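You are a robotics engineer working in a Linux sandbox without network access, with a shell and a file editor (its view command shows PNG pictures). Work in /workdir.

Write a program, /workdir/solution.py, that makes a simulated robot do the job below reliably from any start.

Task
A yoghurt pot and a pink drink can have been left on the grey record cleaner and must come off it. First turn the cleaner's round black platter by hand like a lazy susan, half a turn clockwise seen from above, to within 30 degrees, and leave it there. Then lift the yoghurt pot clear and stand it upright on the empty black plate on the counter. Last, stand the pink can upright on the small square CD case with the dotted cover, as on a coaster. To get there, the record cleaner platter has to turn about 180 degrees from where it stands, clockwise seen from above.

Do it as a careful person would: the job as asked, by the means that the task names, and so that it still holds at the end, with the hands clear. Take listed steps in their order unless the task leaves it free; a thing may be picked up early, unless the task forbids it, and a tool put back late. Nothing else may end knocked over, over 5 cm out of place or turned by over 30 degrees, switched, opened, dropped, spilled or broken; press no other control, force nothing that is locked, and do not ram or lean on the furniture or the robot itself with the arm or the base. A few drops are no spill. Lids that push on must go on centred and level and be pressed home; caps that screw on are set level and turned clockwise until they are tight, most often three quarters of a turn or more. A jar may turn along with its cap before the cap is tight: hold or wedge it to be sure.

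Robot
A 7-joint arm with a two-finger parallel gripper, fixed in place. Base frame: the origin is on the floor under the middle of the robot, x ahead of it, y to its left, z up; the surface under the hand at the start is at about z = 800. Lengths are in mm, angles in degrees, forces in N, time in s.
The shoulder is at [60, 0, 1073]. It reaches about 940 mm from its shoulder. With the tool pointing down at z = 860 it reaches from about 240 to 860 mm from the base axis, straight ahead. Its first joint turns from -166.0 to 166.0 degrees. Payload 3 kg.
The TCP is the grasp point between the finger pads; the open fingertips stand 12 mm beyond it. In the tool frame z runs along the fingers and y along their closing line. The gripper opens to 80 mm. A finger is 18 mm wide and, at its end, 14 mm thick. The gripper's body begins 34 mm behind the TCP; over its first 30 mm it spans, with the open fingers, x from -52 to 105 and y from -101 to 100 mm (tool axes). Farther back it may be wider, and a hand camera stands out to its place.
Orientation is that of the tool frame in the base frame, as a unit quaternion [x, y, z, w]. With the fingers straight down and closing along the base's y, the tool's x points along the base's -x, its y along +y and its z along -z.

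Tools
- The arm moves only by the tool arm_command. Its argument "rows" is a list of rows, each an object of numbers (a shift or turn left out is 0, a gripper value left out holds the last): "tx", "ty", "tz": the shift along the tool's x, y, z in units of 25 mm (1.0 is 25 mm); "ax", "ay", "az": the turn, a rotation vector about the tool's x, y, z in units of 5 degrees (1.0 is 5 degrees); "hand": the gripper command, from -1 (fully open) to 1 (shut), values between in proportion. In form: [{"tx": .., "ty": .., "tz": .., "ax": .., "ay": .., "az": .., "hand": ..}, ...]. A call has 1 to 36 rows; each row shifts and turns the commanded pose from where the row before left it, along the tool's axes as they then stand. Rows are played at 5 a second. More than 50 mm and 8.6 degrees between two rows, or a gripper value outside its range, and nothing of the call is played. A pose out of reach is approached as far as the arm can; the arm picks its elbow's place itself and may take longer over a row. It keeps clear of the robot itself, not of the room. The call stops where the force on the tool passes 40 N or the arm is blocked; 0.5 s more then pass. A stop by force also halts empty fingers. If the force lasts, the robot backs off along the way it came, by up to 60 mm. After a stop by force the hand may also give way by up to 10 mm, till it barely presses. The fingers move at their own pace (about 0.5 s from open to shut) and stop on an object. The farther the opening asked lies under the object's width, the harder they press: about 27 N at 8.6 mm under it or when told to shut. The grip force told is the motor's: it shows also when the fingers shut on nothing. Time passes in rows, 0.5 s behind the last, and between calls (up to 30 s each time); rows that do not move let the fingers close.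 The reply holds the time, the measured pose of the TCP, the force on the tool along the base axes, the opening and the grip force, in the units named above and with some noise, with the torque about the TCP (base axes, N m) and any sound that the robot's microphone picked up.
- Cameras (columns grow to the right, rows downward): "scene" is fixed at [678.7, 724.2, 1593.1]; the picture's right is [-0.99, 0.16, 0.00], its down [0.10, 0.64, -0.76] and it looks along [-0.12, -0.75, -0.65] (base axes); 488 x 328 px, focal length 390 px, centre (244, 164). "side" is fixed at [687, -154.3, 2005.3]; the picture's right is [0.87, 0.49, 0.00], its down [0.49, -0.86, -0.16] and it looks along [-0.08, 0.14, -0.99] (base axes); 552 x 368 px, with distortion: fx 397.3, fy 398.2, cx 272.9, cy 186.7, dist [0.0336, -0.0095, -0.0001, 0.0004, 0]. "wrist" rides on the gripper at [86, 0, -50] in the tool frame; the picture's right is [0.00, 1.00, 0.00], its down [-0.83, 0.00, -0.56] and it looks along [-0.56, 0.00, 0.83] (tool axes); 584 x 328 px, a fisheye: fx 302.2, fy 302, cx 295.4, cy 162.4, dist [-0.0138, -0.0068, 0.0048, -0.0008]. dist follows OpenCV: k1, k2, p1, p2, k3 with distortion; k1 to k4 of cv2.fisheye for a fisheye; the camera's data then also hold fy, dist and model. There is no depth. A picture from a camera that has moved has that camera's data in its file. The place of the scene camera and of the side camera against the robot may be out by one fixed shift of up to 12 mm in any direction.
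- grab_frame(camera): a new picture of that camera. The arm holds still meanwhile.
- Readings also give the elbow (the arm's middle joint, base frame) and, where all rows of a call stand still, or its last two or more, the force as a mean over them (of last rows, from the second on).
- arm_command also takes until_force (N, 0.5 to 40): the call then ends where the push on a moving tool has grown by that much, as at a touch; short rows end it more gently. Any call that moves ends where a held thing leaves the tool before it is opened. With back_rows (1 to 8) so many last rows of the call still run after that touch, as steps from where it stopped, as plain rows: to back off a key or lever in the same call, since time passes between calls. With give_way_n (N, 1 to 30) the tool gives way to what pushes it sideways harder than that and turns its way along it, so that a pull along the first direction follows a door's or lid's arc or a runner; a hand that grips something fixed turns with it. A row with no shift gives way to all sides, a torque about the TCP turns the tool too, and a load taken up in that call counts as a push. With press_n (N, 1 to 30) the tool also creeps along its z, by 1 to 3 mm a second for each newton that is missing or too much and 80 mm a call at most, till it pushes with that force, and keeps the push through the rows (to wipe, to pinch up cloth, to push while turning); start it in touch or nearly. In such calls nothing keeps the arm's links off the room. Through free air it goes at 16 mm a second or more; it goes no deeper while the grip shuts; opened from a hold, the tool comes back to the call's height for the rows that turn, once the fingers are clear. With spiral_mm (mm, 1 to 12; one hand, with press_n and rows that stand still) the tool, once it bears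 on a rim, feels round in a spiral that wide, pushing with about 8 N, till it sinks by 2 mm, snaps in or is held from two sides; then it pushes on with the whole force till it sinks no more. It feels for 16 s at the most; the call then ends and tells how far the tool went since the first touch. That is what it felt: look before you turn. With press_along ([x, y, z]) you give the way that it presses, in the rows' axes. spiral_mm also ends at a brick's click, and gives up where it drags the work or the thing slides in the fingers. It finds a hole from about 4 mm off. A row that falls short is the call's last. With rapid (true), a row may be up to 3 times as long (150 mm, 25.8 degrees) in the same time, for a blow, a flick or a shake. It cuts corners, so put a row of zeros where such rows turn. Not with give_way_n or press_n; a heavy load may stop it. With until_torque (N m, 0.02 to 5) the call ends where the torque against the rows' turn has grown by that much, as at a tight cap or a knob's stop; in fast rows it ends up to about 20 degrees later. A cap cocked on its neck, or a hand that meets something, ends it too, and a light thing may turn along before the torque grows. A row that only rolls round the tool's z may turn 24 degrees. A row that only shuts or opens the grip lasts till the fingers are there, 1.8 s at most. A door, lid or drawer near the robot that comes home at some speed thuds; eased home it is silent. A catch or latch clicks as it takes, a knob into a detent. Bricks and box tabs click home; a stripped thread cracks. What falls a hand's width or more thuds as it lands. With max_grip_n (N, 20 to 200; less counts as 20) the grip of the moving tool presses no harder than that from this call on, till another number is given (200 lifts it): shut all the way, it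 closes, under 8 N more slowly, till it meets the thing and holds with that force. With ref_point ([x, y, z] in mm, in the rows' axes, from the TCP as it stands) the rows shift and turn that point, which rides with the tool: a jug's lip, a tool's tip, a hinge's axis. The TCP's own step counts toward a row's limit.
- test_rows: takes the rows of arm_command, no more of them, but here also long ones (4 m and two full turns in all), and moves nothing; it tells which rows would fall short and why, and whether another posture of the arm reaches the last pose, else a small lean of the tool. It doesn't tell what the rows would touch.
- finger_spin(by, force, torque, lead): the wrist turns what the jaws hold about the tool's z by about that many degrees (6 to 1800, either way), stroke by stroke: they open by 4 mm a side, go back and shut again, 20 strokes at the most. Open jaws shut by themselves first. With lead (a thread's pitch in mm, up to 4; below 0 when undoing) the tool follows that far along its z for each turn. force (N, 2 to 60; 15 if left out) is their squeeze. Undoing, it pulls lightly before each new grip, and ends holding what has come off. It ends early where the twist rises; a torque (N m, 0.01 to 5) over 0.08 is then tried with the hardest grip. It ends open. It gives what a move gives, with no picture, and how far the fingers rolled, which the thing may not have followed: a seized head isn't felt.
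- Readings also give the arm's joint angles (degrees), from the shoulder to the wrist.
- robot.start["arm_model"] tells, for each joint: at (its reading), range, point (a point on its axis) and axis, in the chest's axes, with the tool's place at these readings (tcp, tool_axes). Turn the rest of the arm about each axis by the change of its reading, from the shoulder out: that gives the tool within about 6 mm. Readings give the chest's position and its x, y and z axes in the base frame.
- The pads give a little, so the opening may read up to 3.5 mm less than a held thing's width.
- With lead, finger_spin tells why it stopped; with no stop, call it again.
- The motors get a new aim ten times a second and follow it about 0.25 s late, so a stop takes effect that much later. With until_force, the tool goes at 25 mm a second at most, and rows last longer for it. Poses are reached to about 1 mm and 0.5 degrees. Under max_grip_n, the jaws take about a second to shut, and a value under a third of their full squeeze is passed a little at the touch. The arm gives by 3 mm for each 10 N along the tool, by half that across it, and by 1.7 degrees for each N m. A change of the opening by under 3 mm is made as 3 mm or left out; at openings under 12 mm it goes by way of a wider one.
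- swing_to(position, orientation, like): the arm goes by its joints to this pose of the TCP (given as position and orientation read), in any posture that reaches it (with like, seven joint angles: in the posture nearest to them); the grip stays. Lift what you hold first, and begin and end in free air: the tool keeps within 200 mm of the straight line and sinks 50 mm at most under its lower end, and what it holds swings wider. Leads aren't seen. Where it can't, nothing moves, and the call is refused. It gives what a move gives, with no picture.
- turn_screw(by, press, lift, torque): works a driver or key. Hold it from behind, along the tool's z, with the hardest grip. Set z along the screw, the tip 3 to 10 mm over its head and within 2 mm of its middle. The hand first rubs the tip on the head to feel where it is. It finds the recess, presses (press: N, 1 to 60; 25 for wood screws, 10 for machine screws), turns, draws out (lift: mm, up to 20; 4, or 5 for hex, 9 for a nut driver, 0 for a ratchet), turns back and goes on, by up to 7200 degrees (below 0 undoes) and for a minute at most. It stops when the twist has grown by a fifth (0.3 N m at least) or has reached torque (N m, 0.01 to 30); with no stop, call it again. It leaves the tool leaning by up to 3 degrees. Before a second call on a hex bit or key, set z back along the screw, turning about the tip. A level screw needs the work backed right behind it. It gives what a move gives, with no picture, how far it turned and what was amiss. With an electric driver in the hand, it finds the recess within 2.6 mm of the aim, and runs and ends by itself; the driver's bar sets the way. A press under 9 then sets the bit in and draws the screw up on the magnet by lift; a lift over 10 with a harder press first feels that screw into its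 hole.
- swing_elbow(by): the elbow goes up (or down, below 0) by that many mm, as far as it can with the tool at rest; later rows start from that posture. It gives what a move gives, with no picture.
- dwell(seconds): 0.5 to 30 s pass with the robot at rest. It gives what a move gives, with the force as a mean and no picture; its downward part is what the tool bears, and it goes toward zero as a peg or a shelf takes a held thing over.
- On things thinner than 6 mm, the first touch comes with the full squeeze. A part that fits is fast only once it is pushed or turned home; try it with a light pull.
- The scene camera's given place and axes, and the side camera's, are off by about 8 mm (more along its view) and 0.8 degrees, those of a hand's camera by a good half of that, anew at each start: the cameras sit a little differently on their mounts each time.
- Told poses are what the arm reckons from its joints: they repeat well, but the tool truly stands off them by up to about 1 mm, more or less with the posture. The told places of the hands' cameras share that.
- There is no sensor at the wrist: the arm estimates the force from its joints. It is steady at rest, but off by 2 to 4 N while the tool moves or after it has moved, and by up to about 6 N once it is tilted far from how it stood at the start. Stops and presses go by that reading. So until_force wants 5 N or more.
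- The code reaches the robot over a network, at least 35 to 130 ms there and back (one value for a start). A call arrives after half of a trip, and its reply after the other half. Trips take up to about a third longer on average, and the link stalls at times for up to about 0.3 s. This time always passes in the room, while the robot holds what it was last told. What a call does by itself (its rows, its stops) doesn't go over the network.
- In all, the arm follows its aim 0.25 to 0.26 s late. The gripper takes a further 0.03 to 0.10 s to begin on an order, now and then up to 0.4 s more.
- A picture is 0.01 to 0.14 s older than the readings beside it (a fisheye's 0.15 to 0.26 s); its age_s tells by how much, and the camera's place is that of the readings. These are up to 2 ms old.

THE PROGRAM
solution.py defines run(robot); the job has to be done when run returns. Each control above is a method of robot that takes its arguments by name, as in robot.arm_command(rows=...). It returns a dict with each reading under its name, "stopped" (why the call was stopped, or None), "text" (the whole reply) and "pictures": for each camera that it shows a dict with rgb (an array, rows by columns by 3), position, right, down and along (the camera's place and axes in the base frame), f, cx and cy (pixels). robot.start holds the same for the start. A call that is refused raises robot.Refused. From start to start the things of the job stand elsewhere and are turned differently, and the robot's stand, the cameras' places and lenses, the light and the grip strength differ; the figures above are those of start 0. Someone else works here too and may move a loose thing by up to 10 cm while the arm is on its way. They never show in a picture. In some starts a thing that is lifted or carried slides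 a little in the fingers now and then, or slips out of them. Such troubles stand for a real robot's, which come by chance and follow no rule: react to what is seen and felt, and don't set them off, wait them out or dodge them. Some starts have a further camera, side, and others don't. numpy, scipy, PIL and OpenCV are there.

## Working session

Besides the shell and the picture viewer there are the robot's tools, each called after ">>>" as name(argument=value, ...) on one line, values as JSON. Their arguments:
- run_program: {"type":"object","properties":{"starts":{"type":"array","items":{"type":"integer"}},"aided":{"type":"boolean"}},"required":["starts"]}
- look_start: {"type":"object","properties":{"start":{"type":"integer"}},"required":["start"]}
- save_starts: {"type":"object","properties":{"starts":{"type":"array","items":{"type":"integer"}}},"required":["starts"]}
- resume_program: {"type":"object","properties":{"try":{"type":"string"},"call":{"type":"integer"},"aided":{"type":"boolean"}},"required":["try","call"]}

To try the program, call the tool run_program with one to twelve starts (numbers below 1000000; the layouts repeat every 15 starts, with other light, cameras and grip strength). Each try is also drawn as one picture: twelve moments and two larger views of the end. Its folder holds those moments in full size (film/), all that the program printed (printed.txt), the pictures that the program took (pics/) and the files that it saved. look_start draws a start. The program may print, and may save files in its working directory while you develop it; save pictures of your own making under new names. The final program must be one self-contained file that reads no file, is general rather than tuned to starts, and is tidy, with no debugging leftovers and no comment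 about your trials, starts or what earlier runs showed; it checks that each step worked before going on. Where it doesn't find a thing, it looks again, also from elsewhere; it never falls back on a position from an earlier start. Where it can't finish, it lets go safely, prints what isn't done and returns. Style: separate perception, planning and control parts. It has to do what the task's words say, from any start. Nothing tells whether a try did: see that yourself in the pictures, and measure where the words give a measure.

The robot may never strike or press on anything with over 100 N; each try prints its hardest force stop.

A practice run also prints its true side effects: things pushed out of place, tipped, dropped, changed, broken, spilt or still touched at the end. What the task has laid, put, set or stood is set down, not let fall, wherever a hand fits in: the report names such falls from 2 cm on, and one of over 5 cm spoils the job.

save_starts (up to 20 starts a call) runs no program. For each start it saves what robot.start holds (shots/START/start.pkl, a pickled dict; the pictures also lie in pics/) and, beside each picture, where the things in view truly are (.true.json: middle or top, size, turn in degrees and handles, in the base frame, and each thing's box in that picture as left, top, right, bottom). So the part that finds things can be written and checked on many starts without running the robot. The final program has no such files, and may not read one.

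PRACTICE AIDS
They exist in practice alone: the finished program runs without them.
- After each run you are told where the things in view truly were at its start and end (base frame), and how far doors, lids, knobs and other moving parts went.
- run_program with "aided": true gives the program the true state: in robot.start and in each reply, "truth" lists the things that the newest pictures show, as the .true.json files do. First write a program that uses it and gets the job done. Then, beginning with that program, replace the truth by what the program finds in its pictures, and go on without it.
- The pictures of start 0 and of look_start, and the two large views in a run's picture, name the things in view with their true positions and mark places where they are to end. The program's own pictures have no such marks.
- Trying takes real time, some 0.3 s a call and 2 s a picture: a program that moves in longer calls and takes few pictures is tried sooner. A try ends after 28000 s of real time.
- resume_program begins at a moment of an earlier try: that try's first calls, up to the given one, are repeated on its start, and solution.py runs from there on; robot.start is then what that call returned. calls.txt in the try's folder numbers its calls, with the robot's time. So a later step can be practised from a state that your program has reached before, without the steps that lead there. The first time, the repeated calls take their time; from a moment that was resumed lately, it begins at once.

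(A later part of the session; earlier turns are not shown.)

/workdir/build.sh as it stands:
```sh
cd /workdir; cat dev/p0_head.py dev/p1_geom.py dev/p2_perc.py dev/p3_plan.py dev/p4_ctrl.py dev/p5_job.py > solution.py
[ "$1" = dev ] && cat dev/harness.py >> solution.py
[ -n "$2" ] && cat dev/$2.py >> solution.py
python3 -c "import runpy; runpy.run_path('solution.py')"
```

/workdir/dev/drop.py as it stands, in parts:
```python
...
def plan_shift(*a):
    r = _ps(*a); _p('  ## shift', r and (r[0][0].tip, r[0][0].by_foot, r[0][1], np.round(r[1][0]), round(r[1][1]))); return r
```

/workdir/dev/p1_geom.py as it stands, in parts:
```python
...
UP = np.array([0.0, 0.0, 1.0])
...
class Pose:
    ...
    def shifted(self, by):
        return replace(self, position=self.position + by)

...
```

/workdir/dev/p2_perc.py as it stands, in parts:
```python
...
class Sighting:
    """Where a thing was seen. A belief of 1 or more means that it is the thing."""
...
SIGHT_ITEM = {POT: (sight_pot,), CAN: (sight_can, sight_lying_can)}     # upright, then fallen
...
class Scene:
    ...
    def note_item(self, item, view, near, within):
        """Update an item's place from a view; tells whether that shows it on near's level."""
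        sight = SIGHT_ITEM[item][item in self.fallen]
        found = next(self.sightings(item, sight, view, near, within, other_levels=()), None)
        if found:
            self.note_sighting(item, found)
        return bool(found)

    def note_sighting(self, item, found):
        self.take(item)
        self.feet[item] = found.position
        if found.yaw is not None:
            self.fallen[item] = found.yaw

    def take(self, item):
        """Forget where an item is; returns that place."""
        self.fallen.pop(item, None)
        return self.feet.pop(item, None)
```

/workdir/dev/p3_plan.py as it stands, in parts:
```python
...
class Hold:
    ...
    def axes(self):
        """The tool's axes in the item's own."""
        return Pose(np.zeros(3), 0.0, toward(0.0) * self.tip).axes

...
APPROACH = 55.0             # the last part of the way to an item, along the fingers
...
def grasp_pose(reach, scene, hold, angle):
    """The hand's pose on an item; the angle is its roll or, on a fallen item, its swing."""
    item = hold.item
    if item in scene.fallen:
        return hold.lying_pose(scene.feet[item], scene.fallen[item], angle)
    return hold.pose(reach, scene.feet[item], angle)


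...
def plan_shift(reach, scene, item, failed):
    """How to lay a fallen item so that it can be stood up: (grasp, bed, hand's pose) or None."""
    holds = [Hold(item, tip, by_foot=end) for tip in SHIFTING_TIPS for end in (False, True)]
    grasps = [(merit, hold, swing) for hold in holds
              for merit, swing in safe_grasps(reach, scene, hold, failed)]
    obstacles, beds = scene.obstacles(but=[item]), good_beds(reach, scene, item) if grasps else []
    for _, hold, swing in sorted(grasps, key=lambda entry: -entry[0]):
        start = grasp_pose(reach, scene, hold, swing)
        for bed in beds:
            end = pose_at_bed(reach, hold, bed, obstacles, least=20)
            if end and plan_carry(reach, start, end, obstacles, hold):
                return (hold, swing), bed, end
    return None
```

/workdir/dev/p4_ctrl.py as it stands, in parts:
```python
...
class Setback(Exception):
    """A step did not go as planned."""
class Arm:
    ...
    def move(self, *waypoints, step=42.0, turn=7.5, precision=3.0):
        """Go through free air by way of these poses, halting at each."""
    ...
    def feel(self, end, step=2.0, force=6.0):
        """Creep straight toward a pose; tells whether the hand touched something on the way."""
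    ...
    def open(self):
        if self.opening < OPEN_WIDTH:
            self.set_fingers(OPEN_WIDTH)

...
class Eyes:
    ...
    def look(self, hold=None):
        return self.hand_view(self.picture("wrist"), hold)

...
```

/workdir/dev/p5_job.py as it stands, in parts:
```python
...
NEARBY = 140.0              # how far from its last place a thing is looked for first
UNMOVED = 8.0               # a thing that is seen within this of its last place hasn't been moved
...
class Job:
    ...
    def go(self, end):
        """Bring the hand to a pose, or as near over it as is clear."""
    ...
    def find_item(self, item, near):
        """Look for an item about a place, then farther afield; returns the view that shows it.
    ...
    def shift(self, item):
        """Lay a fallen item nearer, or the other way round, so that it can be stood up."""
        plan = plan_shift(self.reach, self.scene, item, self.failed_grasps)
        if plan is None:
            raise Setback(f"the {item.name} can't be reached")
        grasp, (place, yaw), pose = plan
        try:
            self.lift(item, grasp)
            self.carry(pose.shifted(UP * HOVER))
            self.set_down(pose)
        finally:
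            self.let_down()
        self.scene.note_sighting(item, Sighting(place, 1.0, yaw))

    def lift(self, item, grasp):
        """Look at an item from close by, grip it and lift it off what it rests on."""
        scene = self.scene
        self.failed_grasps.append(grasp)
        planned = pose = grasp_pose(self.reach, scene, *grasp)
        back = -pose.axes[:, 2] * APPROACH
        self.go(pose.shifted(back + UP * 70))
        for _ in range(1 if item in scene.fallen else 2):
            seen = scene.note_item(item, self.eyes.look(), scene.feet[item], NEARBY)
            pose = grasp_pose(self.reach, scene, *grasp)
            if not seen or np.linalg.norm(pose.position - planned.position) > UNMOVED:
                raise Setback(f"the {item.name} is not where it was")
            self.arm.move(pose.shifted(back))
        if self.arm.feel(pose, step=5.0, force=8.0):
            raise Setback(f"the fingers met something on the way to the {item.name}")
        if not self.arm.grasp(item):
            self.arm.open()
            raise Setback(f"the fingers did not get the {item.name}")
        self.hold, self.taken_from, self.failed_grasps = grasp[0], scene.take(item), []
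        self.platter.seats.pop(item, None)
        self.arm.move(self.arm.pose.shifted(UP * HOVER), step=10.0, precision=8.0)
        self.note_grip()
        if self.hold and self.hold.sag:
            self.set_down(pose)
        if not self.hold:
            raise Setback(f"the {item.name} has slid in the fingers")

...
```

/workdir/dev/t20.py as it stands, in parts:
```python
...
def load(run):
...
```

```bash
cd /workdir && python3 - <<'E'
import pickle,numpy as np,cv2
ims=[]
for run,calls in (('035_start405',(29,31,35,47)),('035_start403',(33,38))):
    L=pickle.load(open(f'runs/{run}/log.pkl','rb'))
    ims+=[e['pictures']['wrist']['rgb'] for e in L if e.get('call') in calls]
h=min(i.shape[0] for i in ims); w=min(i.shape[1] for i in ims); ims=[i[:h,:w] for i in ims]
cv2.imwrite('dev/close.png',np.vstack([np.hstack(ims[i:i+2]) for i in (0,2,4)])[...,::-1])
E
sed -n 300,358p dev/p2_perc.py; grep -n "^def fits" -A32 dev/p2_perc.py
```

```text
def silhouette(view, top, profile, evidence, axes=np.eye(3), **options):
    """The outline that a round thing shows on the level plane through top.

    The profile lists radii, each with its depth under top along the thing's own z.
    """
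    circle = toward(np.arange(0.0, 360.0, 4.0))
    body = top + np.vstack([circle * radius - UP * depth for radius, depth in profile]) @ axes.T
    flat = (view.cast(body, top[2]) - top)[:, :2].astype(np.float32)
    hull = cv2.convexHull(flat)[:, 0] @ [1, 1j]
    hull = np.append(hull, hull[0])
    way = np.r_[0.0, np.cumsum(np.abs(np.diff(hull)))]
    points = np.interp(np.linspace(0, way[-1], 120, endpoint=False), way, hull)
    normals = -1j * (np.roll(points, -1) - np.roll(points, 1))
    normals /= np.abs(normals)
    return Outline(np.c_[points.real, points.imag], np.c_[normals.real, normals.imag], evidence,
                   **options)


@dataclass(frozen=True)
class Sighting:
    """Where a thing was seen. A belief of 1 or more means that it is the thing."""
    position: np.ndarray
    belief: float
    yaw: float = None       # None for a round thing that stands upright


def sight_pot(view, near, within):
    """The foot of the pot, if it stands upright on near's level."""
    top, _, ring = fit(view, LID_RING, near + UP * POT.height, within, 2.4)
    return Sighting(top - UP * POT.height, ring / 0.6)


CAN_PROFILE = np.array([(CanTop.RIM, 0.5), (CAN.radius, 14), (CAN.radius, 106), (24.0, 115)])


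def sight_can(view, near, within):
    """The foot of the can, if it stands upright on near's level."""
    sightings = []
    for top, _, pink in fits(view, CanTop(), near + UP * CAN.height, within, 2.5):
        outline = silhouette(view, top, CAN_PROFILE[:3],
                             lambda light, red, blue: np.hypot(light / 0.6, red / 0.25),
                             widest_gap=2.0)
        top, _, edge = fit(view, outline, top, 7.5, 1.5)
        sightings.append(Sighting(top - UP * CAN.height, pink * edge / 0.37))
    return max(sightings, key=lambda sighting: sighting.belief)


def label_match(view, middle, yaw):
    """How well the label fits a can that lies with its top toward yaw, however it has rolled."""
    tried = list(itertools.product(np.arange(0.0, 360.0, 5.0), (-5.0, -2.5, 0.0, 2.5, 5.0)))
    surface = np.array([(LABEL.points + UP * shift) @ laid(yaw, roll).T for roll, shift in tried])
    to_camera = view.origin - middle
    across = to_camera - toward(yaw) * (to_camera @ toward(yaw))
    facing = surface @ across > 0.45 * CAN.radius * np.linalg.norm(across)
    layers = view.layers_at(middle + surface, 2.0 / view.pixel_size(middle))
    return float(LABEL.match(layers[..., :3], facing & (layers[..., 3] > 0.99)).max())


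225:def fits(view, model, near, within, step, yaw_step=0.0):
226-    """Slide, and with a yaw_step turn, a model about near and at its level, coarse to fine.
227-
228-    Returns the best few places, each as its position, its yaw and a score of at most 1.
229-    """
230-    plane = Plane(view, near, within + model.size, step / 2)
231-    yaws = np.arange(0.0, 360.0, yaw_step) if yaw_step else (0.0,)
232-    places = grid_about(at_height(near, 0), within, step, yaws)
233-    return [refine(view, model, place, near[2], step, yaw_step)
234-            for place in best_places(model, plane, places, step, 3 if within > model.size else 1)]
235-
236-
237-def fit(*arguments):
238-    return max(fits(*arguments), key=lambda found: found[2])
239-
240-
241-PLATTER_RIM = Outline.circle(        # black against grey
242-    PLATTER_RADIUS, lambda light, red, blue: np.minimum(light / 0.22, 3 - abs(red - blue) / 0.1))
243-PLATE_RIM = Outline.circle(          # black against wood
244-    PLATE_RADIUS, lambda light, red, blue: (red - blue) / 0.25 + np.clip(light, -0.1, 0.3))
245-LID_RING = Outline.circle(           # the white middle of the pot's lid against its purple border
246-    30.4, lambda light, red, blue: np.min([blue / 0.2, red / 0.08, -light / 0.25], axis=0), 48,
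247-    widest_gap=2.4)
248-
249-
250-def cover_pattern():
251-    """The CD case's cover: rows of red, yellow and white dots under a pale title, on orange."""
252-    colours = {".": (0, 0, 0), "r": (-0.11, 0.06, 0.25), "y": (0.13, -0.23, -0.19),
253-               "w": (0.34, -0.31, 0.14), "title": (0.12, -0.1, 0.05)}
254-    spots = [((x, 43), colours["title"]) for x in (-44, -29, 0, 22, 44)]
255-    spots += [((x, y), colours["."]) for x in (-46, -15, 15, 46) for y in (27, -56)]
256-    spots += [((x, y), colours["."]) for x in (-61, 61) for y in (12, -15, -42)]
257-    for y, row in zip((12, -6, -24, -42), ("rryry", "r.ywr", ".rrr.", "yywrr")):
```

View /workdir/dev/close.png

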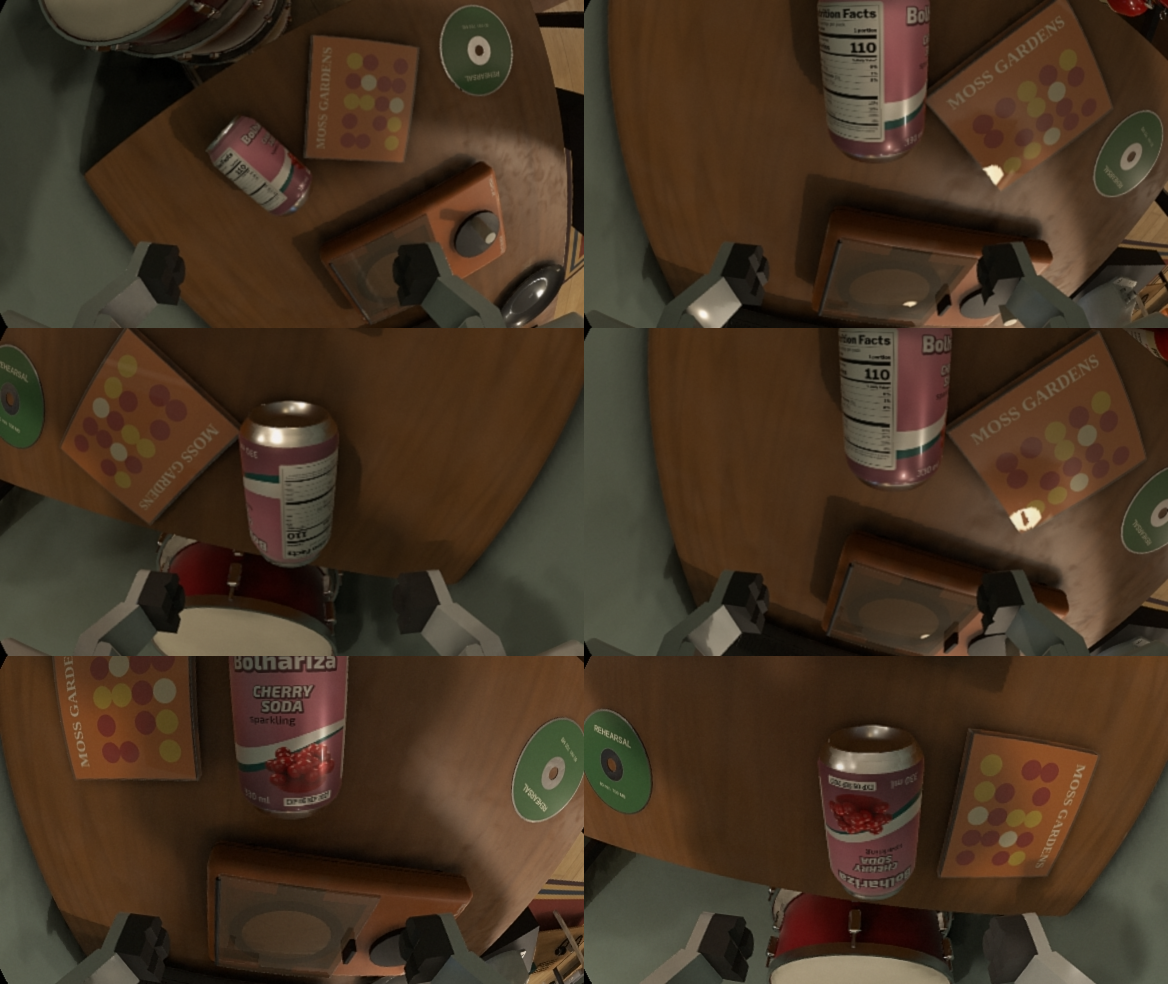

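```bash
cd /workdir && python3 - <<'E'
def sub(path, old, new):
    s=open(path).read(); assert s.count(old)==1,(path,old,s.count(old)); open(path,'w').write(s.replace(old,new))
s=open('dev/p5_job.py').read()
a=s.index('    def lift(self'); b=s.index('        if self.arm.feel(pose, step=5.0')
s=s[:a]+'''    def close_in(self, item, grasp):
        """Bring the open hand before an item; returns the pose that takes it."""
        scene = self.scene
        planned = pose = grasp_pose(self.reach, scene, *grasp)
        back = -pose.axes[:, 2] * APPROACH
        self.go(pose.shifted(back + UP * 70))
        for _ in range(2):
            if item not in scene.fallen:    # a lying item doesn't show whole from so near
                seen = scene.note_item(item, self.eyes.look(), scene.feet[item], NEARBY)
                pose = grasp_pose(self.reach, scene, *grasp)
                if not seen or np.linalg.norm(pose.position - planned.position) > UNMOVED:
                    raise Setback(f"the {item.name} is not where it was")
            self.arm.move(pose.shifted(back))
        return pose

    def lift(self, item, grasp):
        """Grip an item and lift it off what it rests on."""
        self.failed_grasps.append(grasp)
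        pose = self.close_in(item, grasp)
'''+s[b:]
open('dev/p5_job.py','w').write(s)
sub('dev/p5_job.py','grasp[0], scene.take(item), []','grasp[0], self.scene.take(item), []')
sub('dev/p5_job.py','''        grasp, (place, yaw), pose = plan
''','''        grasp, place, pose = plan
''')
sub('dev/p5_job.py','''        self.scene.note_sighting(item, Sighting(place, 1.0, yaw))
''','''        self.find_item(item, place)
''')
sub('dev/p3_plan.py','''(grasp, bed, hand's pose) or None."""''','''(grasp, place, hand's pose) or None."""''')
sub('dev/p3_plan.py','return (hold, swing), bed, end','return (hold, swing), bed[0], end')
sub('dev/drop.py',"np.round(r[1][0]), round(r[1][1])","np.round(r[1])")
sub('dev/p2_perc.py','''        """Update an item's place from a view; tells whether that shows it on near's level."""
        sight = SIGHT_ITEM[item][item in self.fallen]''','''        """Update an item's place from a view; tells whether that shows it on near's level."""
        sight = SIGHT_ITEM[item][item in self.fallen]''')
E
grep -n "note_item" dev/p*.py; bash build.sh dev drop; awk 'length>100' dev/p[0-5]_*.py; sed -n '/def transfer/,/def station/p' dev/p5_job.py
```

```text
dev/p2_perc.py:599:    def note_item(self, item, view, near, within):
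dev/p5_job.py:157:                       if not scene.note_item(item, view, scene.cleaner.pivot, NEARBY)]
dev/p5_job.py:303:                seen = scene.note_item(item, self.eyes.look(), scene.feet[item], NEARBY)
    def transfer(self, item):
        """Stand an item on its goal, and take it up again till it is seen well on it."""
        for _ in range(10):
            with reported():
                if not self.hold:
                    if self.platter.is_upset({item: self.scene.offset(item)}):
                        self.turn_platter()
                    self.pick(item)
                self.put()
            self.note_grip()
            if not self.hold and self.is_placed(item):
                return
        raise Setback(f"the {item.name} could not be stood on the {item.goal}")

    def note_grip(self):
        """Feel for the held item: it may have slid down to its neck, or out of the fingers."""
        if self.hold and not self.arm.holding:
            foot = self.hold.foot(self.arm.pose)
            self.scene.feet[self.hold.item] = at_height(foot, self.scene.level_at(foot))
            self.hold = None
            self.arm.open()
        elif self.hold and self.arm.width < self.hold.item.hold_widths[0]:
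            self.hold = replace(self.hold, sag=28.0)

    def is_placed(self, item):
        """Look whether an item stands well on its goal."""
        scene, self.placed[item] = self.scene, False
        view = self.find_item(item, scene.feet[item])
        self.platter.seat(scene.riders())
        view.blank_out(item_points(item, scene.feet[item]))
        scene.note_goal(item, [view], scene.goals[item], NEARBY)
        self.placed[item] = item not in scene.fallen and scene.miss(item) <= item.play
        return self.placed[item]

    def pick(self, item):
        """Take an item up in a way that lets the hand stand it on its goal."""
        grasp = plan_grasp(self.reach, self.scene, item, self.failed_grasps)
        if grasp is None and item in self.scene.fallen:
            self.shift(item)
            grasp = plan_grasp(self.reach, self.scene, item, self.failed_grasps)
        if grasp is None:
            raise Setback(f"the {item.name} can't be reached")
        self.lift(item, grasp)

    def shift(self, item):
        """Lay a fallen item nearer, or the other way round, so that it can be stood up."""
        plan = plan_shift(self.reach, self.scene, item, self.failed_grasps)
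        if plan is None:
            raise Setback(f"the {item.name} can't be reached")
        grasp, place, pose = plan
        try:
            self.lift(item, grasp)
            self.carry(pose.shifted(UP * HOVER))
            self.set_down(pose)
        finally:
            self.let_down()
        self.find_item(item, place)

    def close_in(self, item, grasp):
        """Bring the open hand before an item; returns the pose that takes it."""
        scene = self.scene
        planned = pose = grasp_pose(self.reach, scene, *grasp)
        back = -pose.axes[:, 2] * APPROACH
        self.go(pose.shifted(back + UP * 70))
        for _ in range(2):
            if item not in scene.fallen:    # a lying item doesn't show whole from so near
                seen = scene.note_item(item, self.eyes.look(), scene.feet[item], NEARBY)
                pose = grasp_pose(self.reach, scene, *grasp)
                if not seen or np.linalg.norm(pose.position - planned.position) > UNMOVED:
                    raise Setback(f"the {item.name} is not where it was")
            self.arm.move(pose.shifted(back))
        return pose

    def lift(self, item, grasp):
        """Grip an item and lift it off what it rests on."""
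        self.failed_grasps.append(grasp)
        pose = self.close_in(item, grasp)
        if self.arm.feel(pose, step=5.0, force=8.0):
            raise Setback(f"the fingers met something on the way to the {item.name}")
        if not self.arm.grasp(item):
            self.arm.open()
            raise Setback(f"the fingers did not get the {item.name}")
        self.hold, self.taken_from, self.failed_grasps = grasp[0], self.scene.take(item), []
        self.platter.seats.pop(item, None)
        self.arm.move(self.arm.pose.shifted(UP * HOVER), step=10.0, precision=8.0)
        self.note_grip()
        if self.hold and self.hold.sag:
            self.set_down(pose)
        if not self.hold:
            raise Setback(f"the {item.name} has slid in the fingers")

    def station(self, foot):
```

>>> run_program(starts=[403,405,501,502,504,505], aided=true)

```text
start 403: the program ran to its end; ended at 242 s after 97 calls; force stops 0; side effects: drink can was let fall 3 cm into its place; picture: runs/036_start403/film.png
truly, at the start (base frame, mm): record cleaner platter middle [409.0, 607.0, 924.0], turned to 0.0 degrees (shut 0.0, open 360.0); yoghurt pot middle [372.0, 689.0, 966.0], turned 111.0 degrees; side plate middle [361.0, 163.0, 810.0], turned 45.0 degrees; drink can middle [400.0, 563.0, 989.0], turned -48.0 degrees; compact disc case middle [916.0, 195.0, 805.0], turned -37.0 degrees; record cleaner vacuum button middle [375.0, 403.0, 913.0], slid to -0.0 (shut 0.0, open 2.0); record cleaner fluid button middle [403.0, 375.0, 913.0], slid to -0.0 (shut 0.0, open 2.0); record cleaner turn button middle [431.0, 346.0, 913.0], slid to -0.0 (shut 0.0, open 2.0); record cleaner power button middle [460.0, 318.0, 913.0], slid to -0.0 (shut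 0.0, open 2.0); record cleaner velvet lips middle [542.0, 421.0, 935.0], slid to -0.0 (shut 0.0, open 4.0); record cleaner suction arm middle [587.0, 466.0, 948.0], turned to 0.0 degrees (shut 0.0, open 50.0)
truly, at the end (base frame, mm): record cleaner platter middle [409.0, 607.0, 924.0], turned to 0.7 degrees (shut 0.0, open 360.0); yoghurt pot middle [373.0, 689.0, 966.0], turned 110.0 degrees; side plate middle [361.0, 163.0, 810.0], turned 45.0 degrees; drink can middle [928.0, 217.0, 868.0], turned -86.0 degrees; compact disc case middle [916.0, 195.0, 805.0], turned -37.0 degrees; disc polisher lid middle [657.0, 218.0, 842.0], turned to -0.0 degrees (shut 0.0, open 105.0); disc polisher middle [622.0, 184.0, 820.0], turned -45.0 degrees; disc polisher crank middle [571.0, 125.0, 850.0], turned to 0.0 degrees (shut 0.0, open 360.0); record cleaner suction arm middle [587.0, 466.0, 948.0], turned to 0.0 degrees (shut 0.0, open 50.0)
truly, parts that move: record cleaner platter turns from 0 (shut) to 360 (open) degrees: 0 at the start, 0 to 0.7 on the way, 0.7 at the end; record cleaner vacuum button slides from 0 (shut) to 2 (open) mm: -0 at the start, -0 to -0 on the way, -0 at the end; record cleaner fluid button slides from 0 (shut) to 2 (open) mm: -0 at the start, -0 to -0 on the way, -0 at the end; record cleaner turn button slides from 0 (shut) to 2 (open) mm: -0 at the start, -0 to -0 on the way, -0 at the end; record cleaner power button slides from 0 (shut) to 2 (open) mm: -0 at the start, -0 to -0 on the way, -0 at the end; record cleaner velvet lips slides from 0 (shut) to 4 (open) mm: -0 at the start, -0 to -0 on the way, -0 at the end; record cleaner suction arm turns from 0 (shut) to 50 (open) degrees: 0 at the start, 0 to 0 on the way, 0 at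 the end; disc polisher lid turns from 0 (shut) to 105 (open) degrees: -0 at the start, -0 to -0 on the way, -0 at the end
Setback: practice drop.
Setback: the arm was stopped (stopped in row 7: the held thing left the tool; the commanded pose is now the measured one).
Setback: the pink can is not where it was.
Setback: the pink can is not where it was.
Setback: the arm was stopped (stopped in row 5: the held thing left the tool; the commanded pose is now the measured one).
Setback: the pink can is not where it was.
Done; the platter has turned by 180 degrees.

start 405: the program ran to its end; ended at 157 s after 64 calls; force stops 0; side effects: yoghurt cup was dragged, not carried; picture: runs/036_start405/film.png
truly, at the start (base frame, mm): record cleaner platter middle [768.0, 290.0, 924.0], turned to -0.0 degrees (shut 0.0, open 360.0); yoghurt pot middle [795.0, 314.0, 966.0], turned 90.0 degrees; side plate middle [418.0, 166.0, 810.0], turned -175.0 degrees; drink can middle [682.0, 283.0, 989.0], turned 21.0 degrees; compact disc case middle [614.0, -391.0, 805.0], turned -122.0 degrees; disc polisher crank middle [542.0, -165.0, 850.0], turned to 0.0 degrees (shut 0.0, open 360.0); record cleaner power button middle [600.0, 50.0, 913.0], slid to -0.0 (shut 0.0, open 2.0); record cleaner turn button middle [600.0, 90.0, 913.0], slid to -0.0 (shut 0.0, open 2.0); record cleaner fluid button middle [600.0, 130.0, 913.0], slid to -0.0 (shut 0.0, open 2.0); disc polisher middle [620.0, -160.0, 820.0], turned -90.0 degrees
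truly, at the end (base frame, mm): record cleaner platter middle [768.0, 290.0, 924.0], turned to -87.1 degrees (shut 0.0, open 360.0); yoghurt pot middle [745.0, 318.0, 966.0], turned 177.0 degrees; side plate middle [418.0, 166.0, 810.0], turned -175.0 degrees; drink can middle [615.0, -387.0, 868.0], turned -126.0 degrees; compact disc case middle [614.0, -391.0, 805.0], turned -122.0 degrees; disc middle [440.0, -380.0, 801.0], turned -16.0 degrees; disc polisher crank middle [542.0, -165.0, 850.0], turned to 0.0 degrees (shut 0.0, open 360.0); disc polisher lid middle [669.0, -160.0, 842.0], turned to -0.0 degrees (shut 0.0, open 105.0); disc polisher middle [620.0, -160.0, 820.0], turned -90.0 degrees
truly, parts that move: record cleaner platter turns from 0 (shut) to 360 (open) degrees: -0 at the start, -87.7 to -0 on the way, -87.1 at the end; disc polisher crank turns from 0 (shut) to 360 (open) degrees: 0 at the start, 0 to 0 on the way, 0 at the end; record cleaner power button slides from 0 (shut) to 2 (open) mm: -0 at the start, -0 to -0 on the way, -0 at the end; record cleaner turn button slides from 0 (shut) to 2 (open) mm: -0 at the start, -0 to -0 on the way, -0 at the end; record cleaner fluid button slides from 0 (shut) to 2 (open) mm: -0 at the start, -0 to -0 on the way, -0 at the end; record cleaner vacuum button slides from 0 (shut) to 2 (open) mm: -0 at the start, -0 to -0 on the way, -0 at the end; record cleaner suction arm turns from 0 (shut) to 50 (open) degrees: 0 at the start, 0 to 0 on the way, 0 at the end; record cleaner velvet lips slides from 0 (shut) to 4 (open) mm: -0 at the start, -0 to -0 on the way, -0 at the end
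Setback: the pink can is not where it was.
Setback: practice drop.
Done; the platter has turned by 180 degrees.

start 501: the program ran to its end; ended at 147 s after 58 calls; force stops 0; side effects: none; picture: runs/036_start501/film.png
truly, at the start (base frame, mm): record cleaner platter middle [338.0, 677.0, 924.0], turned to 0.0 degrees (shut 0.0, open 360.0); yoghurt pot middle [347.0, 718.0, 966.0], turned 60.0 degrees; side plate middle [226.0, 274.0, 810.0], turned -133.0 degrees; drink can middle [265.0, 628.0, 989.0], turned -144.0 degrees; compact disc case middle [881.0, 304.0, 805.0], turned 44.0 degrees; velvet record brush middle [0.0, 495.0, 816.0], turned 125.0 degrees; record cleaner vacuum button middle [304.0, 474.0, 913.0], slid to -0.0 (shut 0.0, open 2.0); record cleaner fluid button middle [332.0, 445.0, 913.0], slid to -0.0 (shut 0.0, open 2.0)
truly, at the end (base frame, mm): record cleaner platter middle [338.0, 677.0, 924.0], turned to 0.6 degrees (shut 0.0, open 360.0); yoghurt pot middle [347.0, 718.0, 966.0], turned 59.0 degrees; side plate middle [226.0, 274.0, 810.0], turned -133.0 degrees; drink can middle [883.0, 304.0, 868.0], turned -166.0 degrees; compact disc case middle [881.0, 304.0, 805.0], turned 44.0 degrees; disc polisher lid middle [586.0, 289.0, 842.0], turned to -0.0 degrees (shut 0.0, open 105.0); disc polisher middle [552.0, 254.0, 820.0], turned -45.0 degrees; disc polisher crank middle [500.0, 196.0, 850.0], turned to 0.0 degrees (shut 0.0, open 360.0); record cleaner suction arm middle [516.0, 537.0, 948.0], turned to 0.0 degrees (shut 0.0, open 50.0); record cleaner velvet lips middle [471.0, 492.0, 935.0], slid to -0.0 (shut 0.0, open 4.0)
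truly, parts that move: record cleaner platter turns from 0 (shut) to 360 (open) degrees: 0 at the start, 0 to 0.9 on the way, 0.6 at the end; record cleaner vacuum button slides from 0 (shut) to 2 (open) mm: -0 at the start, -0 to -0 on the way, -0 at the end; record cleaner fluid button slides from 0 (shut) to 2 (open) mm: -0 at the start, -0 to -0 on the way, -0 at the end; record cleaner turn button slides from 0 (shut) to 2 (open) mm: -0 at the start, -0 to -0 on the way, -0 at the end; record cleaner power button slides from 0 (shut) to 2 (open) mm: -0 at the start, -0 to -0 on the way, -0 at the end; record cleaner suction arm turns from 0 (shut) to 50 (open) degrees: 0 at the start, 0 to 0 on the way, 0 at the end; record cleaner velvet lips slides from 0 (shut) to 4 (open) mm: -0 at the start, -0 to -0 on the way, -0 at the end; disc polisher lid turns from 0 (shut) to 105 (open) degrees: -0 at the start, -0 to -0 on the way, -0 at the end
Setback: practice drop.
Done; the platter has turned by 180 degrees.

start 502: the program ran to its end; ended at 105 s after 47 calls; force stops 0; side effects: none; picture: runs/036_start502/film.png
truly, at the start (base frame, mm): record cleaner platter middle [338.0, 748.0, 924.0], turned to 0.0 degrees (shut 0.0, open 360.0); yoghurt pot middle [377.0, 800.0, 966.0], turned -96.0 degrees; side plate middle [166.0, 375.0, 810.0], turned 44.0 degrees; drink can middle [253.0, 733.0, 989.0], turned -59.0 degrees; compact disc case middle [884.0, 387.0, 805.0], turned -153.0 degrees; record cleaner power button middle [389.0, 460.0, 913.0], slid to -0.0 (shut 0.0, open 2.0); record cleaner turn button middle [361.0, 488.0, 913.0], slid to -0.0 (shut 0.0, open 2.0); disc polisher crank middle [500.0, 266.0, 850.0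], turned to 0.0 degrees (shut 0.0, open 360.0); record cleaner fluid button middle [332.0, 516.0, 913.0], slid to -0.0 (shut 0.0, open 2.0)
truly, at the end (base frame, mm): record cleaner platter middle [338.0, 748.0, 924.0], turned to -0.1 degrees (shut 0.0, open 360.0); yoghurt pot middle [377.0, 800.0, 966.0], turned -95.0 degrees; side plate middle [166.0, 375.0, 810.0], turned 44.0 degrees; drink can middle [884.0, 387.0, 868.0], turned -146.0 degrees; compact disc case middle [884.0, 387.0, 805.0], turned -153.0 degrees; disc polisher lid middle [586.0, 360.0, 842.0], turned to -0.0 degrees (shut 0.0, open 105.0); disc polisher middle [552.0, 325.0, 820.0], turned -45.0 degrees
truly, parts that move: record cleaner platter turns from 0 (shut) to 360 (open) degrees: 0 at the start, -1.2 to 0 on the way, -0.1 at the end; record cleaner power button slides from 0 (shut) to 2 (open) mm: -0 at the start, -0 to -0 on the way, -0 at the end; record cleaner turn button slides from 0 (shut) to 2 (open) mm: -0 at the start, -0 to -0 on the way, -0 at the end; disc polisher crank turns from 0 (shut) to 360 (open) degrees: 0 at the start, 0 to 0 on the way, 0 at the end; record cleaner fluid button slides from 0 (shut) to 2 (open) mm: -0 at the start, -0 to -0 on the way, -0 at the end; record cleaner vacuum button slides from 0 (shut) to 2 (open) mm: -0 at the start, -0 to -0 on the way, -0 at the end; record cleaner velvet lips slides from 0 (shut) to 4 (open) mm: -0 at the start, -0 to -0 on the way, -0 at the end; record cleaner suction arm turns from 0 (shut) to 50 (open) degrees: 0 at the start, 0 to 0 on the way, 0 at the end
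Setback: the arm was stopped (stopped in row 12: the held thing left the tool; the commanded pose is now the measured one).
Done; the platter has turned by 180 degrees.

start 504: the program ran to its end; ended at 142 s after 57 calls; force stops 0; side effects: none; picture: runs/036_start504/film.png
truly, at the start (base frame, mm): record cleaner platter middle [338.0, 748.0, 924.0], turned to -0.0 degrees (shut 0.0, open 360.0); yoghurt pot middle [378.0, 745.0, 966.0], turned 58.0 degrees; side plate middle [158.0, 411.0, 810.0], turned 111.0 degrees; drink can middle [288.0, 672.0, 989.0], turned 155.0 degrees; compact disc case middle [816.0, 225.0, 805.0], turned 100.0 degrees; record cleaner vacuum button middle [304.0, 544.0, 913.0], slid to -0.0 (shut 0.0, open 2.0); record cleaner fluid button middle [332.0, 516.0, 913.0], slid to -0.0 (shut 0.0, open 2.0); record cleaner turn button middle [361.0, 488.0, 913.0], slid to -0.0 (shut 0.0, open 2.0); record cleaner power button middle [389.0, 460.0, 913.0], slid to -0.0 (shut 0.0, open 2.0)
truly, at the end (base frame, mm): record cleaner platter middle [338.0, 748.0, 924.0], turned to 1.1 degrees (shut 0.0, open 360.0); yoghurt pot middle [378.0, 744.0, 966.0], turned 57.0 degrees; side plate middle [158.0, 411.0, 810.0], turned 111.0 degrees; drink can middle [815.0, 230.0, 868.0], turned 147.0 degrees; compact disc case middle [816.0, 225.0, 805.0], turned 100.0 degrees; disc polisher lid middle [586.0, 360.0, 842.0], turned to -0.0 degrees (shut 0.0, open 105.0); disc middle [580.0, 42.0, 801.0], turned 29.0 degrees; disc polisher crank middle [500.0, 266.0, 850.0], turned to 0.0 degrees (shut 0.0, open 360.0); disc polisher middle [552.0, 325.0, 820.0], turned -45.0 degrees
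truly, parts that move: record cleaner platter turns from 0 (shut) to 360 (open) degrees: -0 at the start, -0 to 1.4 on the way, 1.1 at the end; record cleaner vacuum button slides from 0 (shut) to 2 (open) mm: -0 at the start, -0 to -0 on the way, -0 at the end; record cleaner fluid button slides from 0 (shut) to 2 (open) mm: -0 at the start, -0 to -0 on the way, -0 at the end; record cleaner turn button slides from 0 (shut) to 2 (open) mm: -0 at the start, -0 to -0 on the way, -0 at the end; record cleaner power button slides from 0 (shut) to 2 (open) mm: -0 at the start, -0 to -0 on the way, -0 at the end; record cleaner velvet lips slides from 0 (shut) to 4 (open) mm: -0 at the start, -0 to -0 on the way, -0 at the end; record cleaner suction arm turns from 0 (shut) to 50 (open) degrees: 0 at the start, 0 to 0 on the way, 0 at the end; disc polisher lid turns from 0 (shut) to 105 (open) degrees: -0 at the start, -0 to -0 on the way, -0 at the end
Setback: practice drop.
Done; the platter has turned by 180 degrees.

start 505: the program ran to its end; ended at 220 s after 88 calls; force stops 0; side effects: soda can tipped; yoghurt cup was dragged, not carried; drink can was let fall 3 cm into its place; picture: runs/036_start505/film.png
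truly, at the start (base frame, mm): record cleaner platter middle [373.0, 713.0, 924.0], turned to -0.0 degrees (shut 0.0, open 360.0); yoghurt pot middle [444.0, 745.0, 966.0], turned -28.0 degrees; side plate middle [252.0, 334.0, 810.0], turned -127.0 degrees; drink can middle [307.0, 682.0, 989.0], turned -42.0 degrees; compact disc case middle [852.0, 317.0, 805.0], turned -44.0 degrees; disc polisher crank middle [536.0, 231.0, 850.0], turned to 0.0 degrees (shut 0.0, open 360.0); record cleaner power button middle [424.0, 424.0, 913.0], slid to -0.0 (shut 0.0, open 2.0); record cleaner turn button middle [396.0, 453.0, 913.0], slid to -0.0 (shut 0.0, open 2.0)
truly, at the end (base frame, mm): record cleaner platter middle [373.0, 713.0, 924.0], turned to 113.6 degrees (shut 0.0, open 360.0); yoghurt pot middle [375.0, 635.0, 966.0], turned -142.0 degrees; side plate middle [252.0, 334.0, 810.0], turned -127.0 degrees; drink can middle [808.0, 183.0, 833.0], turned 149.0 degrees; compact disc case middle [852.0, 317.0, 805.0], turned -44.0 degrees; disc polisher lid middle [621.0, 324.0, 842.0], turned to -0.0 degrees (shut 0.0, open 105.0); disc polisher crank middle [536.0, 231.0, 850.0], turned to 0.0 degrees (shut 0.0, open 360.0); disc middle [615.0, 7.0, 801.0], turned 29.0 degrees; disc polisher middle [587.0, 290.0, 820.0], turned -45.0 degrees
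truly, parts that move: record cleaner platter turns from 0 (shut) to 360 (open) degrees: -0 at the start, -0 to 113.6 on the way, 113.6 at the end; disc polisher crank turns from 0 (shut) to 360 (open) degrees: 0 at the start, 0 to 0 on the way, 0 at the end; record cleaner power button slides from 0 (shut) to 2 (open) mm: -0 at the start, -0 to -0 on the way, -0 at the end; record cleaner turn button slides from 0 (shut) to 2 (open) mm: -0 at the start, -0 to -0 on the way, -0 at the end; record cleaner vacuum button slides from 0 (shut) to 2 (open) mm: -0 at the start, -0 to -0 on the way, -0 at the end; record cleaner fluid button slides from 0 (shut) to 2 (open) mm: -0 at the start, -0 to -0 on the way, -0 at the end; record cleaner velvet lips slides from 0 (shut) to 4 (open) mm: -0 at the start, -0 to -0 on the way, -0 at the end; record cleaner suction arm turns from 0 (shut) to 50 (open) degrees: 0 at the start, 0 to 0 on the way, 0 at the end
Setback: the pink can is not where it was.
Setback: practice drop.
Setback: the pink can met nothing to stand on.
Setback: the pink can met nothing to stand on.
Setback: the pink can met nothing to stand on.
Setback: the pink can met nothing to stand on.
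Setback: the pink can met nothing to stand on.
Setback: the pink can met nothing to stand on.
Setback: the pink can met nothing to stand on.
Setback: the pink can met nothing to stand on.
Setback: the pink can could not be stood on the CD case.
Setback: the pink can met nothing to stand on.
Not done: stand the pink can on the CD case.
```

```bash
cd /workdir && for s in 505; do echo == $s; sed -n '/practice drop/,$p' runs/036_start$s/trace.txt | grep -v "sight_" | cut -c1-175 | sed -n '3,36p'; done; echo; sed -n '/practice drop/,$p' runs/036_start403/trace.txt | grep -E "TRUE drink|>>|45.0|left the|TOUCH|##" | cut -c1-175; grep -E "TRUE drink|left the|45.0" runs/036_start502/trace.txt | cut -c1-150
```

```text
== 505
37 look wrist
      TRUE platter 113.6
      TRUE drink can [402.0, 765.0, 989.0] -> [770.0, 222.0, 833.0] tilt 90
  ## shift (-90, False, 0.0, array([805., 182., 800.]))
38 arm 32  t 100.5 [805.7, 227.0, 963.7] F [-1.0, 0.8, 0.2] w 80.0 gf 0.1 q [26, 54, -18, 54, 14, 74, 4]  
39 arm 6  t 102.3 [806.1, 227.9, 893.2] F [-0.9, 3.0, 0.0] w 80.0 gf 0.1 q [28, 58, -19, 58, 18, 67, 3]  
40 arm 2  t 103.3 [806.5, 227.0, 894.3] F [-1.3, 3.5, -0.1] w 80.0 gf 0.0 q [28, 58, -19, 58, 18, 68, 3]  
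41 arm 12 {'until_force': 8.0} t 106.2 [806.8, 227.1, 839.2] F [-2.0, 0.6, 0.9] w 80.0 gf 0.1 q [27, 62, -18, 57, 18, 63, 3]  
42 arm 4 {'max_grip_n': 45.0} t 107.8 [806.8, 227.0, 838.9] F [-3.0, 0.6, 1.0] w 65.4 gf 30.0 q [27, 62, -18, 58, 18, 63, 3]  
43 arm 7  t 109.8 [807.2, 227.5, 864.0] F [0.2, 0.8, -4.2] w 65.4 gf 30.2 q [27, 60, -18, 58, 17, 64, 3]  
44 arm 27  t 115.8 [767.4, 185.9, 878.7] F [-0.2, 2.1, -1.3] w 65.4 gf 30.0 q [7, 45, 10, 80, -9, 55, -154]  
45 arm 5  t 117.4 [769.0, 186.7, 864.3] F [0.1, 1.6, -0.5] w 65.4 gf 30.2 q [9, 47, 8, 79, -7, 54, -155]  
46 arm 16 {'until_force': 6.0} t 121.3 [769.5, 187.0, 838.9] F [-0.8, 2.5, -1.5] w 65.4 gf 29.9 q [9, 49, 8, 79, -8, 52, -155] stopped in row 16: TOUCH 
47 arm 4 {'max_grip_n': 20.0} t 122.9 [768.7, 186.5, 839.0] F [-0.1, 1.8, 0.2] w 80.0 gf 0.2 q [8, 49, 8, 79, -8, 52, -155]  
48 arm 8  t 125.1 [769.0, 186.3, 893.7] F [0.2, 1.5, 0.3] w 80.0 gf 0.0 q [8, 44, 9, 79, -7, 57, -156]  
49 arm 16  t 129.0 [763.3, 173.7, 1070.8] F [-0.6, 3.0, 0.3] w 80.0 gf 0.0 q [0, 18, 14, 107, -11, 22, -172]  
50 look wrist
      TRUE drink can [770.0, 222.0, 833.0] -> [807.0, 185.0, 833.0] tilt 90
51 arm 9  t 132.8 [741.9, 181.7, 967.4] F [-0.4, 2.8, 1.1] w 80.0 gf 0.1 q [12, 24, 2, 114, -13, 11, -146]  
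52 arm 6  t 134.6 [740.4, 182.9, 885.4] F [-1.6, 0.7, -0.3] w 80.0 gf 0.0 q [15, 33, -2, 113, -16, 3, -142]  
53 arm 2  t 135.5 [741.7, 181.9, 885.1] F [-0.9, 1.2, -1.5] w 80.0 gf 0.1 q [14, 33, -1, 113, -16, 3, -142]  
54 arm 11 {'until_force': 8.0} t 138.3 [769.8, 187.3, 837.7] F [0.2, 0.9, 3.1] w 80.0 gf 0.0 q [14, 43, -1, 104, -17, 2, -141]  
55 arm 4 {'max_grip_n': 45.0} t 139.9 [769.8, 187.4, 837.8] F [0.2, 0.9, 2.8] w 65.7 gf 30.4 q [14, 43, -1, 104, -17, 2, -141]  
56 arm 7  t 141.8 [769.0, 187.6, 862.4] F [-0.9, 1.8, -1.7] w 65.5 gf 29.4 q [14, 40, -1, 105, -17, 4, -141]  
57 arm 22  t 146.9 [851.2, 315.6, 939.4] F [0.5, 1.3, -1.9] w 65.1 gf 28.4 q [-8, 62, 42, 71, 37, 26, -93]  
58 arm 5  t 148.5 [849.5, 316.6, 930.7] F [1.3, 0.9, -2.9] w 65.1 gf 28.1 q [-8, 62, 41, 71, 37, 26, -93]  
59 arm 16 {'until_force': 6.0} t 152.3 [850.2, 317.1, 899.2] F [-1.5, 1.3, -3.0] w 65.1 gf 28.6 q [-6, 65, 40, 69, 39, 26, -96]  
  >> Setback: the pink can met nothing to stand on.
60 arm 6  t 154.1 [850.0, 316.1, 938.6] F [-2.0, 3.1, -5.2] w 65.1 gf 28.6 q [-7, 61, 40, 71, 39, 27, -94]  
61 arm 5  t 155.7 [850.2, 317.5, 930.1] F [-1.3, 2.4, -5.1] w 65.1 gf 28.7 q [-7, 62, 40, 70, 39, 27, -94]  
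62 arm 16 {'until_force': 6.0} t 159.5 [849.2, 316.2, 899.3] F [-2.1, 2.8, -0.8] w 65.1 gf 28.6 q [-7, 65, 40, 69, 39, 26, -97]  
  >> Setback: the pink can met nothing to stand on.
63 arm 6  t 161.4 [850.8, 316.4, 938.6] F [0.3, 0.4, -2.6] w 65.1 gf 28.3 q [-7, 61, 40, 70, 39, 27, -93]  
64 arm 5  t 163.0 [849.9, 317.0, 930.9] F [-0.2, 2.6, -1.7] w 65.1 gf 28.3 q [-7, 62, 40, 70, 38, 27, -94]  

  >> Setback: practice drop.
      TRUE drink can [400.0, 563.0, 989.0] -> [837.0, 79.0, 833.0] tilt 90
    sight_can 1.35 [730.0, -71.0, 845.0] 0 err [-107.2, -150.2]
  ## shift (-90, True, 0.0, array([807.,  42., 800.]))
34 arm 4 {'max_grip_n': 45.0} t 85.3 [817.6, 107.6, 839.2] F [0.7, 1.7, 1.5] w 65.6 gf 24.3 q [23, 59, -23, 66, 23, 60, -128]  
38 arm 16 {'until_force': 6.0} t 97.6 [844.8, 43.7, 838.1] F [-0.4, 1.1, 2.9] w 65.1 gf 22.1 q [23, 68, -38, 54, 38, 67, -13] stopped in row 16: TOUCH 
40 arm 8  t 101.5 [845.0, 43.2, 893.3] F [1.8, 1.5, -0.4] w 79.9 gf 0.0 q [23, 64, -39, 54, 36, 71, -13]  
      TRUE drink can [837.0, 79.0, 833.0] -> [810.0, 42.0, 833.0] tilt 90
    sight_can 1.02 [628.0, -24.0, 845.0] 0 err [-181.7, -65.9]
48 arm 4 {'max_grip_n': 45.0} t 124.2 [768.0, 39.3, 837.5] F [-1.2, 0.7, 2.1] w 65.1 gf 24.3 q [-7, 40, 7, 108, -36, 2, -151]  
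49 arm 7  t 126.7 [769.2, 39.9, 872.5] F [-1.9, 1.0, 5.1] w 0.0 gf 19.0 q [-10, 37, 10, 109, -35, 5, -153] stopped in row 7: the held thing left the tool 
  >> Setback: the arm was stopped (stopped in row 7: the held thing left the tool; the commanded pose is now the measured one).
      TRUE drink can [810.0, 42.0, 833.0] -> [828.0, 42.0, 833.0] tilt 90
    sight_can 1.20 [704.0, -42.0, 845.0] 0 err [-124.5, -84.0]
    sight_lying_can 0.54 [723.0, -149.0, 845.0] 98 err [-105.0, -190.6]
    sight_can 1.83 [707.0, -90.0, 845.0] 0 err [-121.3, -132.5]
59 arm 4 {'max_grip_n': 45.0} t 156.8 [788.8, 38.8, 838.7] F [-0.7, 0.0, 1.2] w 65.3 gf 24.1 q [-14, 44, 15, 101, -46, 8, -145]  
63 arm 16 {'until_force': 6.0} t 169.7 [913.6, 190.1, 910.1] F [0.5, 0.0, -1.0] w 65.1 gf 23.2 q [-16, 70, 47, 69, 20, 8, -75] stopped in row 14: TOUCH 
64 arm 6 {'until_force': 6.0} t 171.0 [913.7, 189.8, 910.0] F [0.2, 0.8, -0.5] w 65.1 gf 23.5 q [-16, 70, 48, 69, 20, 8, -76] stopped in row 3: TOUCH 
      TRUE drink can [828.0, 42.0, 833.0] -> [944.0, 224.0, 868.0] tilt 0
    sight_can 0.44 [848.0, 27.0, 845.0] 0 err [-95.8, -196.6]
    sight_lying_can 0.66 [892.0, 200.0, 845.0] 383 err [-52.1, -23.9]
  >> Setback: the pink can is not where it was.
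  >> Setback: the pink can is not where it was.
    sight_can 1.10 [945.0, 223.0, 810.0] 0 err [1.3, -1.2]
85 arm 4 {'max_grip_n': 45.0} t 213.1 [943.3, 221.3, 905.3] F [-0.6, 0.0, 2.0] w 65.1 gf 24.1 q [2, 73, 21, 48, -44, 13, -156]  
87 arm 8  t 216.8 [847.3, 183.9, 939.3] F [-0.3, 1.3, 0.7] w 0.0 gf 17.7 q [6, 46, 0, 88, -56, -6, -129] stopped in row 5: the held thing left the tool 
  >> Setback: the arm was stopped (stopped in row 5: the held thing left the tool; the commanded pose is now the measured one).
      TRUE drink can [944.0, 224.0, 868.0] -> [928.0, 217.0, 868.0] tilt 0
    sight_can 0.36 [985.0, 63.0, 845.0] 0 err [56.6, -153.9]
    sight_lying_can 0.88 [974.0, 60.0, 845.0] 223 err [46.0, -156.9]
  >> Setback: the pink can is not where it was.
  >> Done; the platter has turned by 180 degrees.
    sight_cleaner 1.15 [337.0, 735.0, 932.0] 45 err [-1.2, -13.4] | 1.50 [326.0, 760.0, 932.0] 46 err [-12.5, 11.9] | 1.44 [345.0, 752.0, 932.0] 45 er
    sight_cleaner 1.53 [339.0, 747.0, 932.0] 46 err [1.0, -0.9] | 1.22 [342.0, 745.0, 932.0] 45 err [4.2, -3.1] | 1.54 [340.0, 747.0, 932.0] 45 err [1
21 arm 4 {'max_grip_n': 45.0} t 49.8 [252.9, 729.4, 1027.8] F [-1.0, 2.2, -0.7] w 65.1 gf 23.7 q [64, 27, 9, 107, -26, 2, -159]  
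23 arm 29  t 54.9 [434.6, 674.2, 1076.6] F [-0.6, 0.9, -0.6] w 0.0 gf 18.9 q [57, 27, 4, 89, -2, 37, -126] stopped in row 12: the held thing left the 
  >> Setback: the arm was stopped (stopped in row 12: the held thing left the tool; the commanded pose is now the measured one).
      TRUE drink can [253.0, 733.0, 989.0] -> [350.0, 704.0, 989.0] tilt 0
    sight_can 0.78 [294.0, 743.0, 845.0] 0 err [-56.2, 39.2]
    sight_lying_can 0.66 [318.0, 729.0, 845.0] 155 err [-31.8, 24.5]
35 arm 4 {'max_grip_n': 45.0} t 79.6 [349.0, 702.6, 1028.2] F [-1.5, 0.8, -0.5] w 65.1 gf 24.0 q [61, 27, 5, 106, -14, 2, -169]  
      TRUE drink can [350.0, 704.0, 989.0] -> [794.0, 342.0, 895.0] tilt 0
      TRUE drink can [794.0, 342.0, 895.0] -> [884.0, 387.0, 868.0] tilt 0
```

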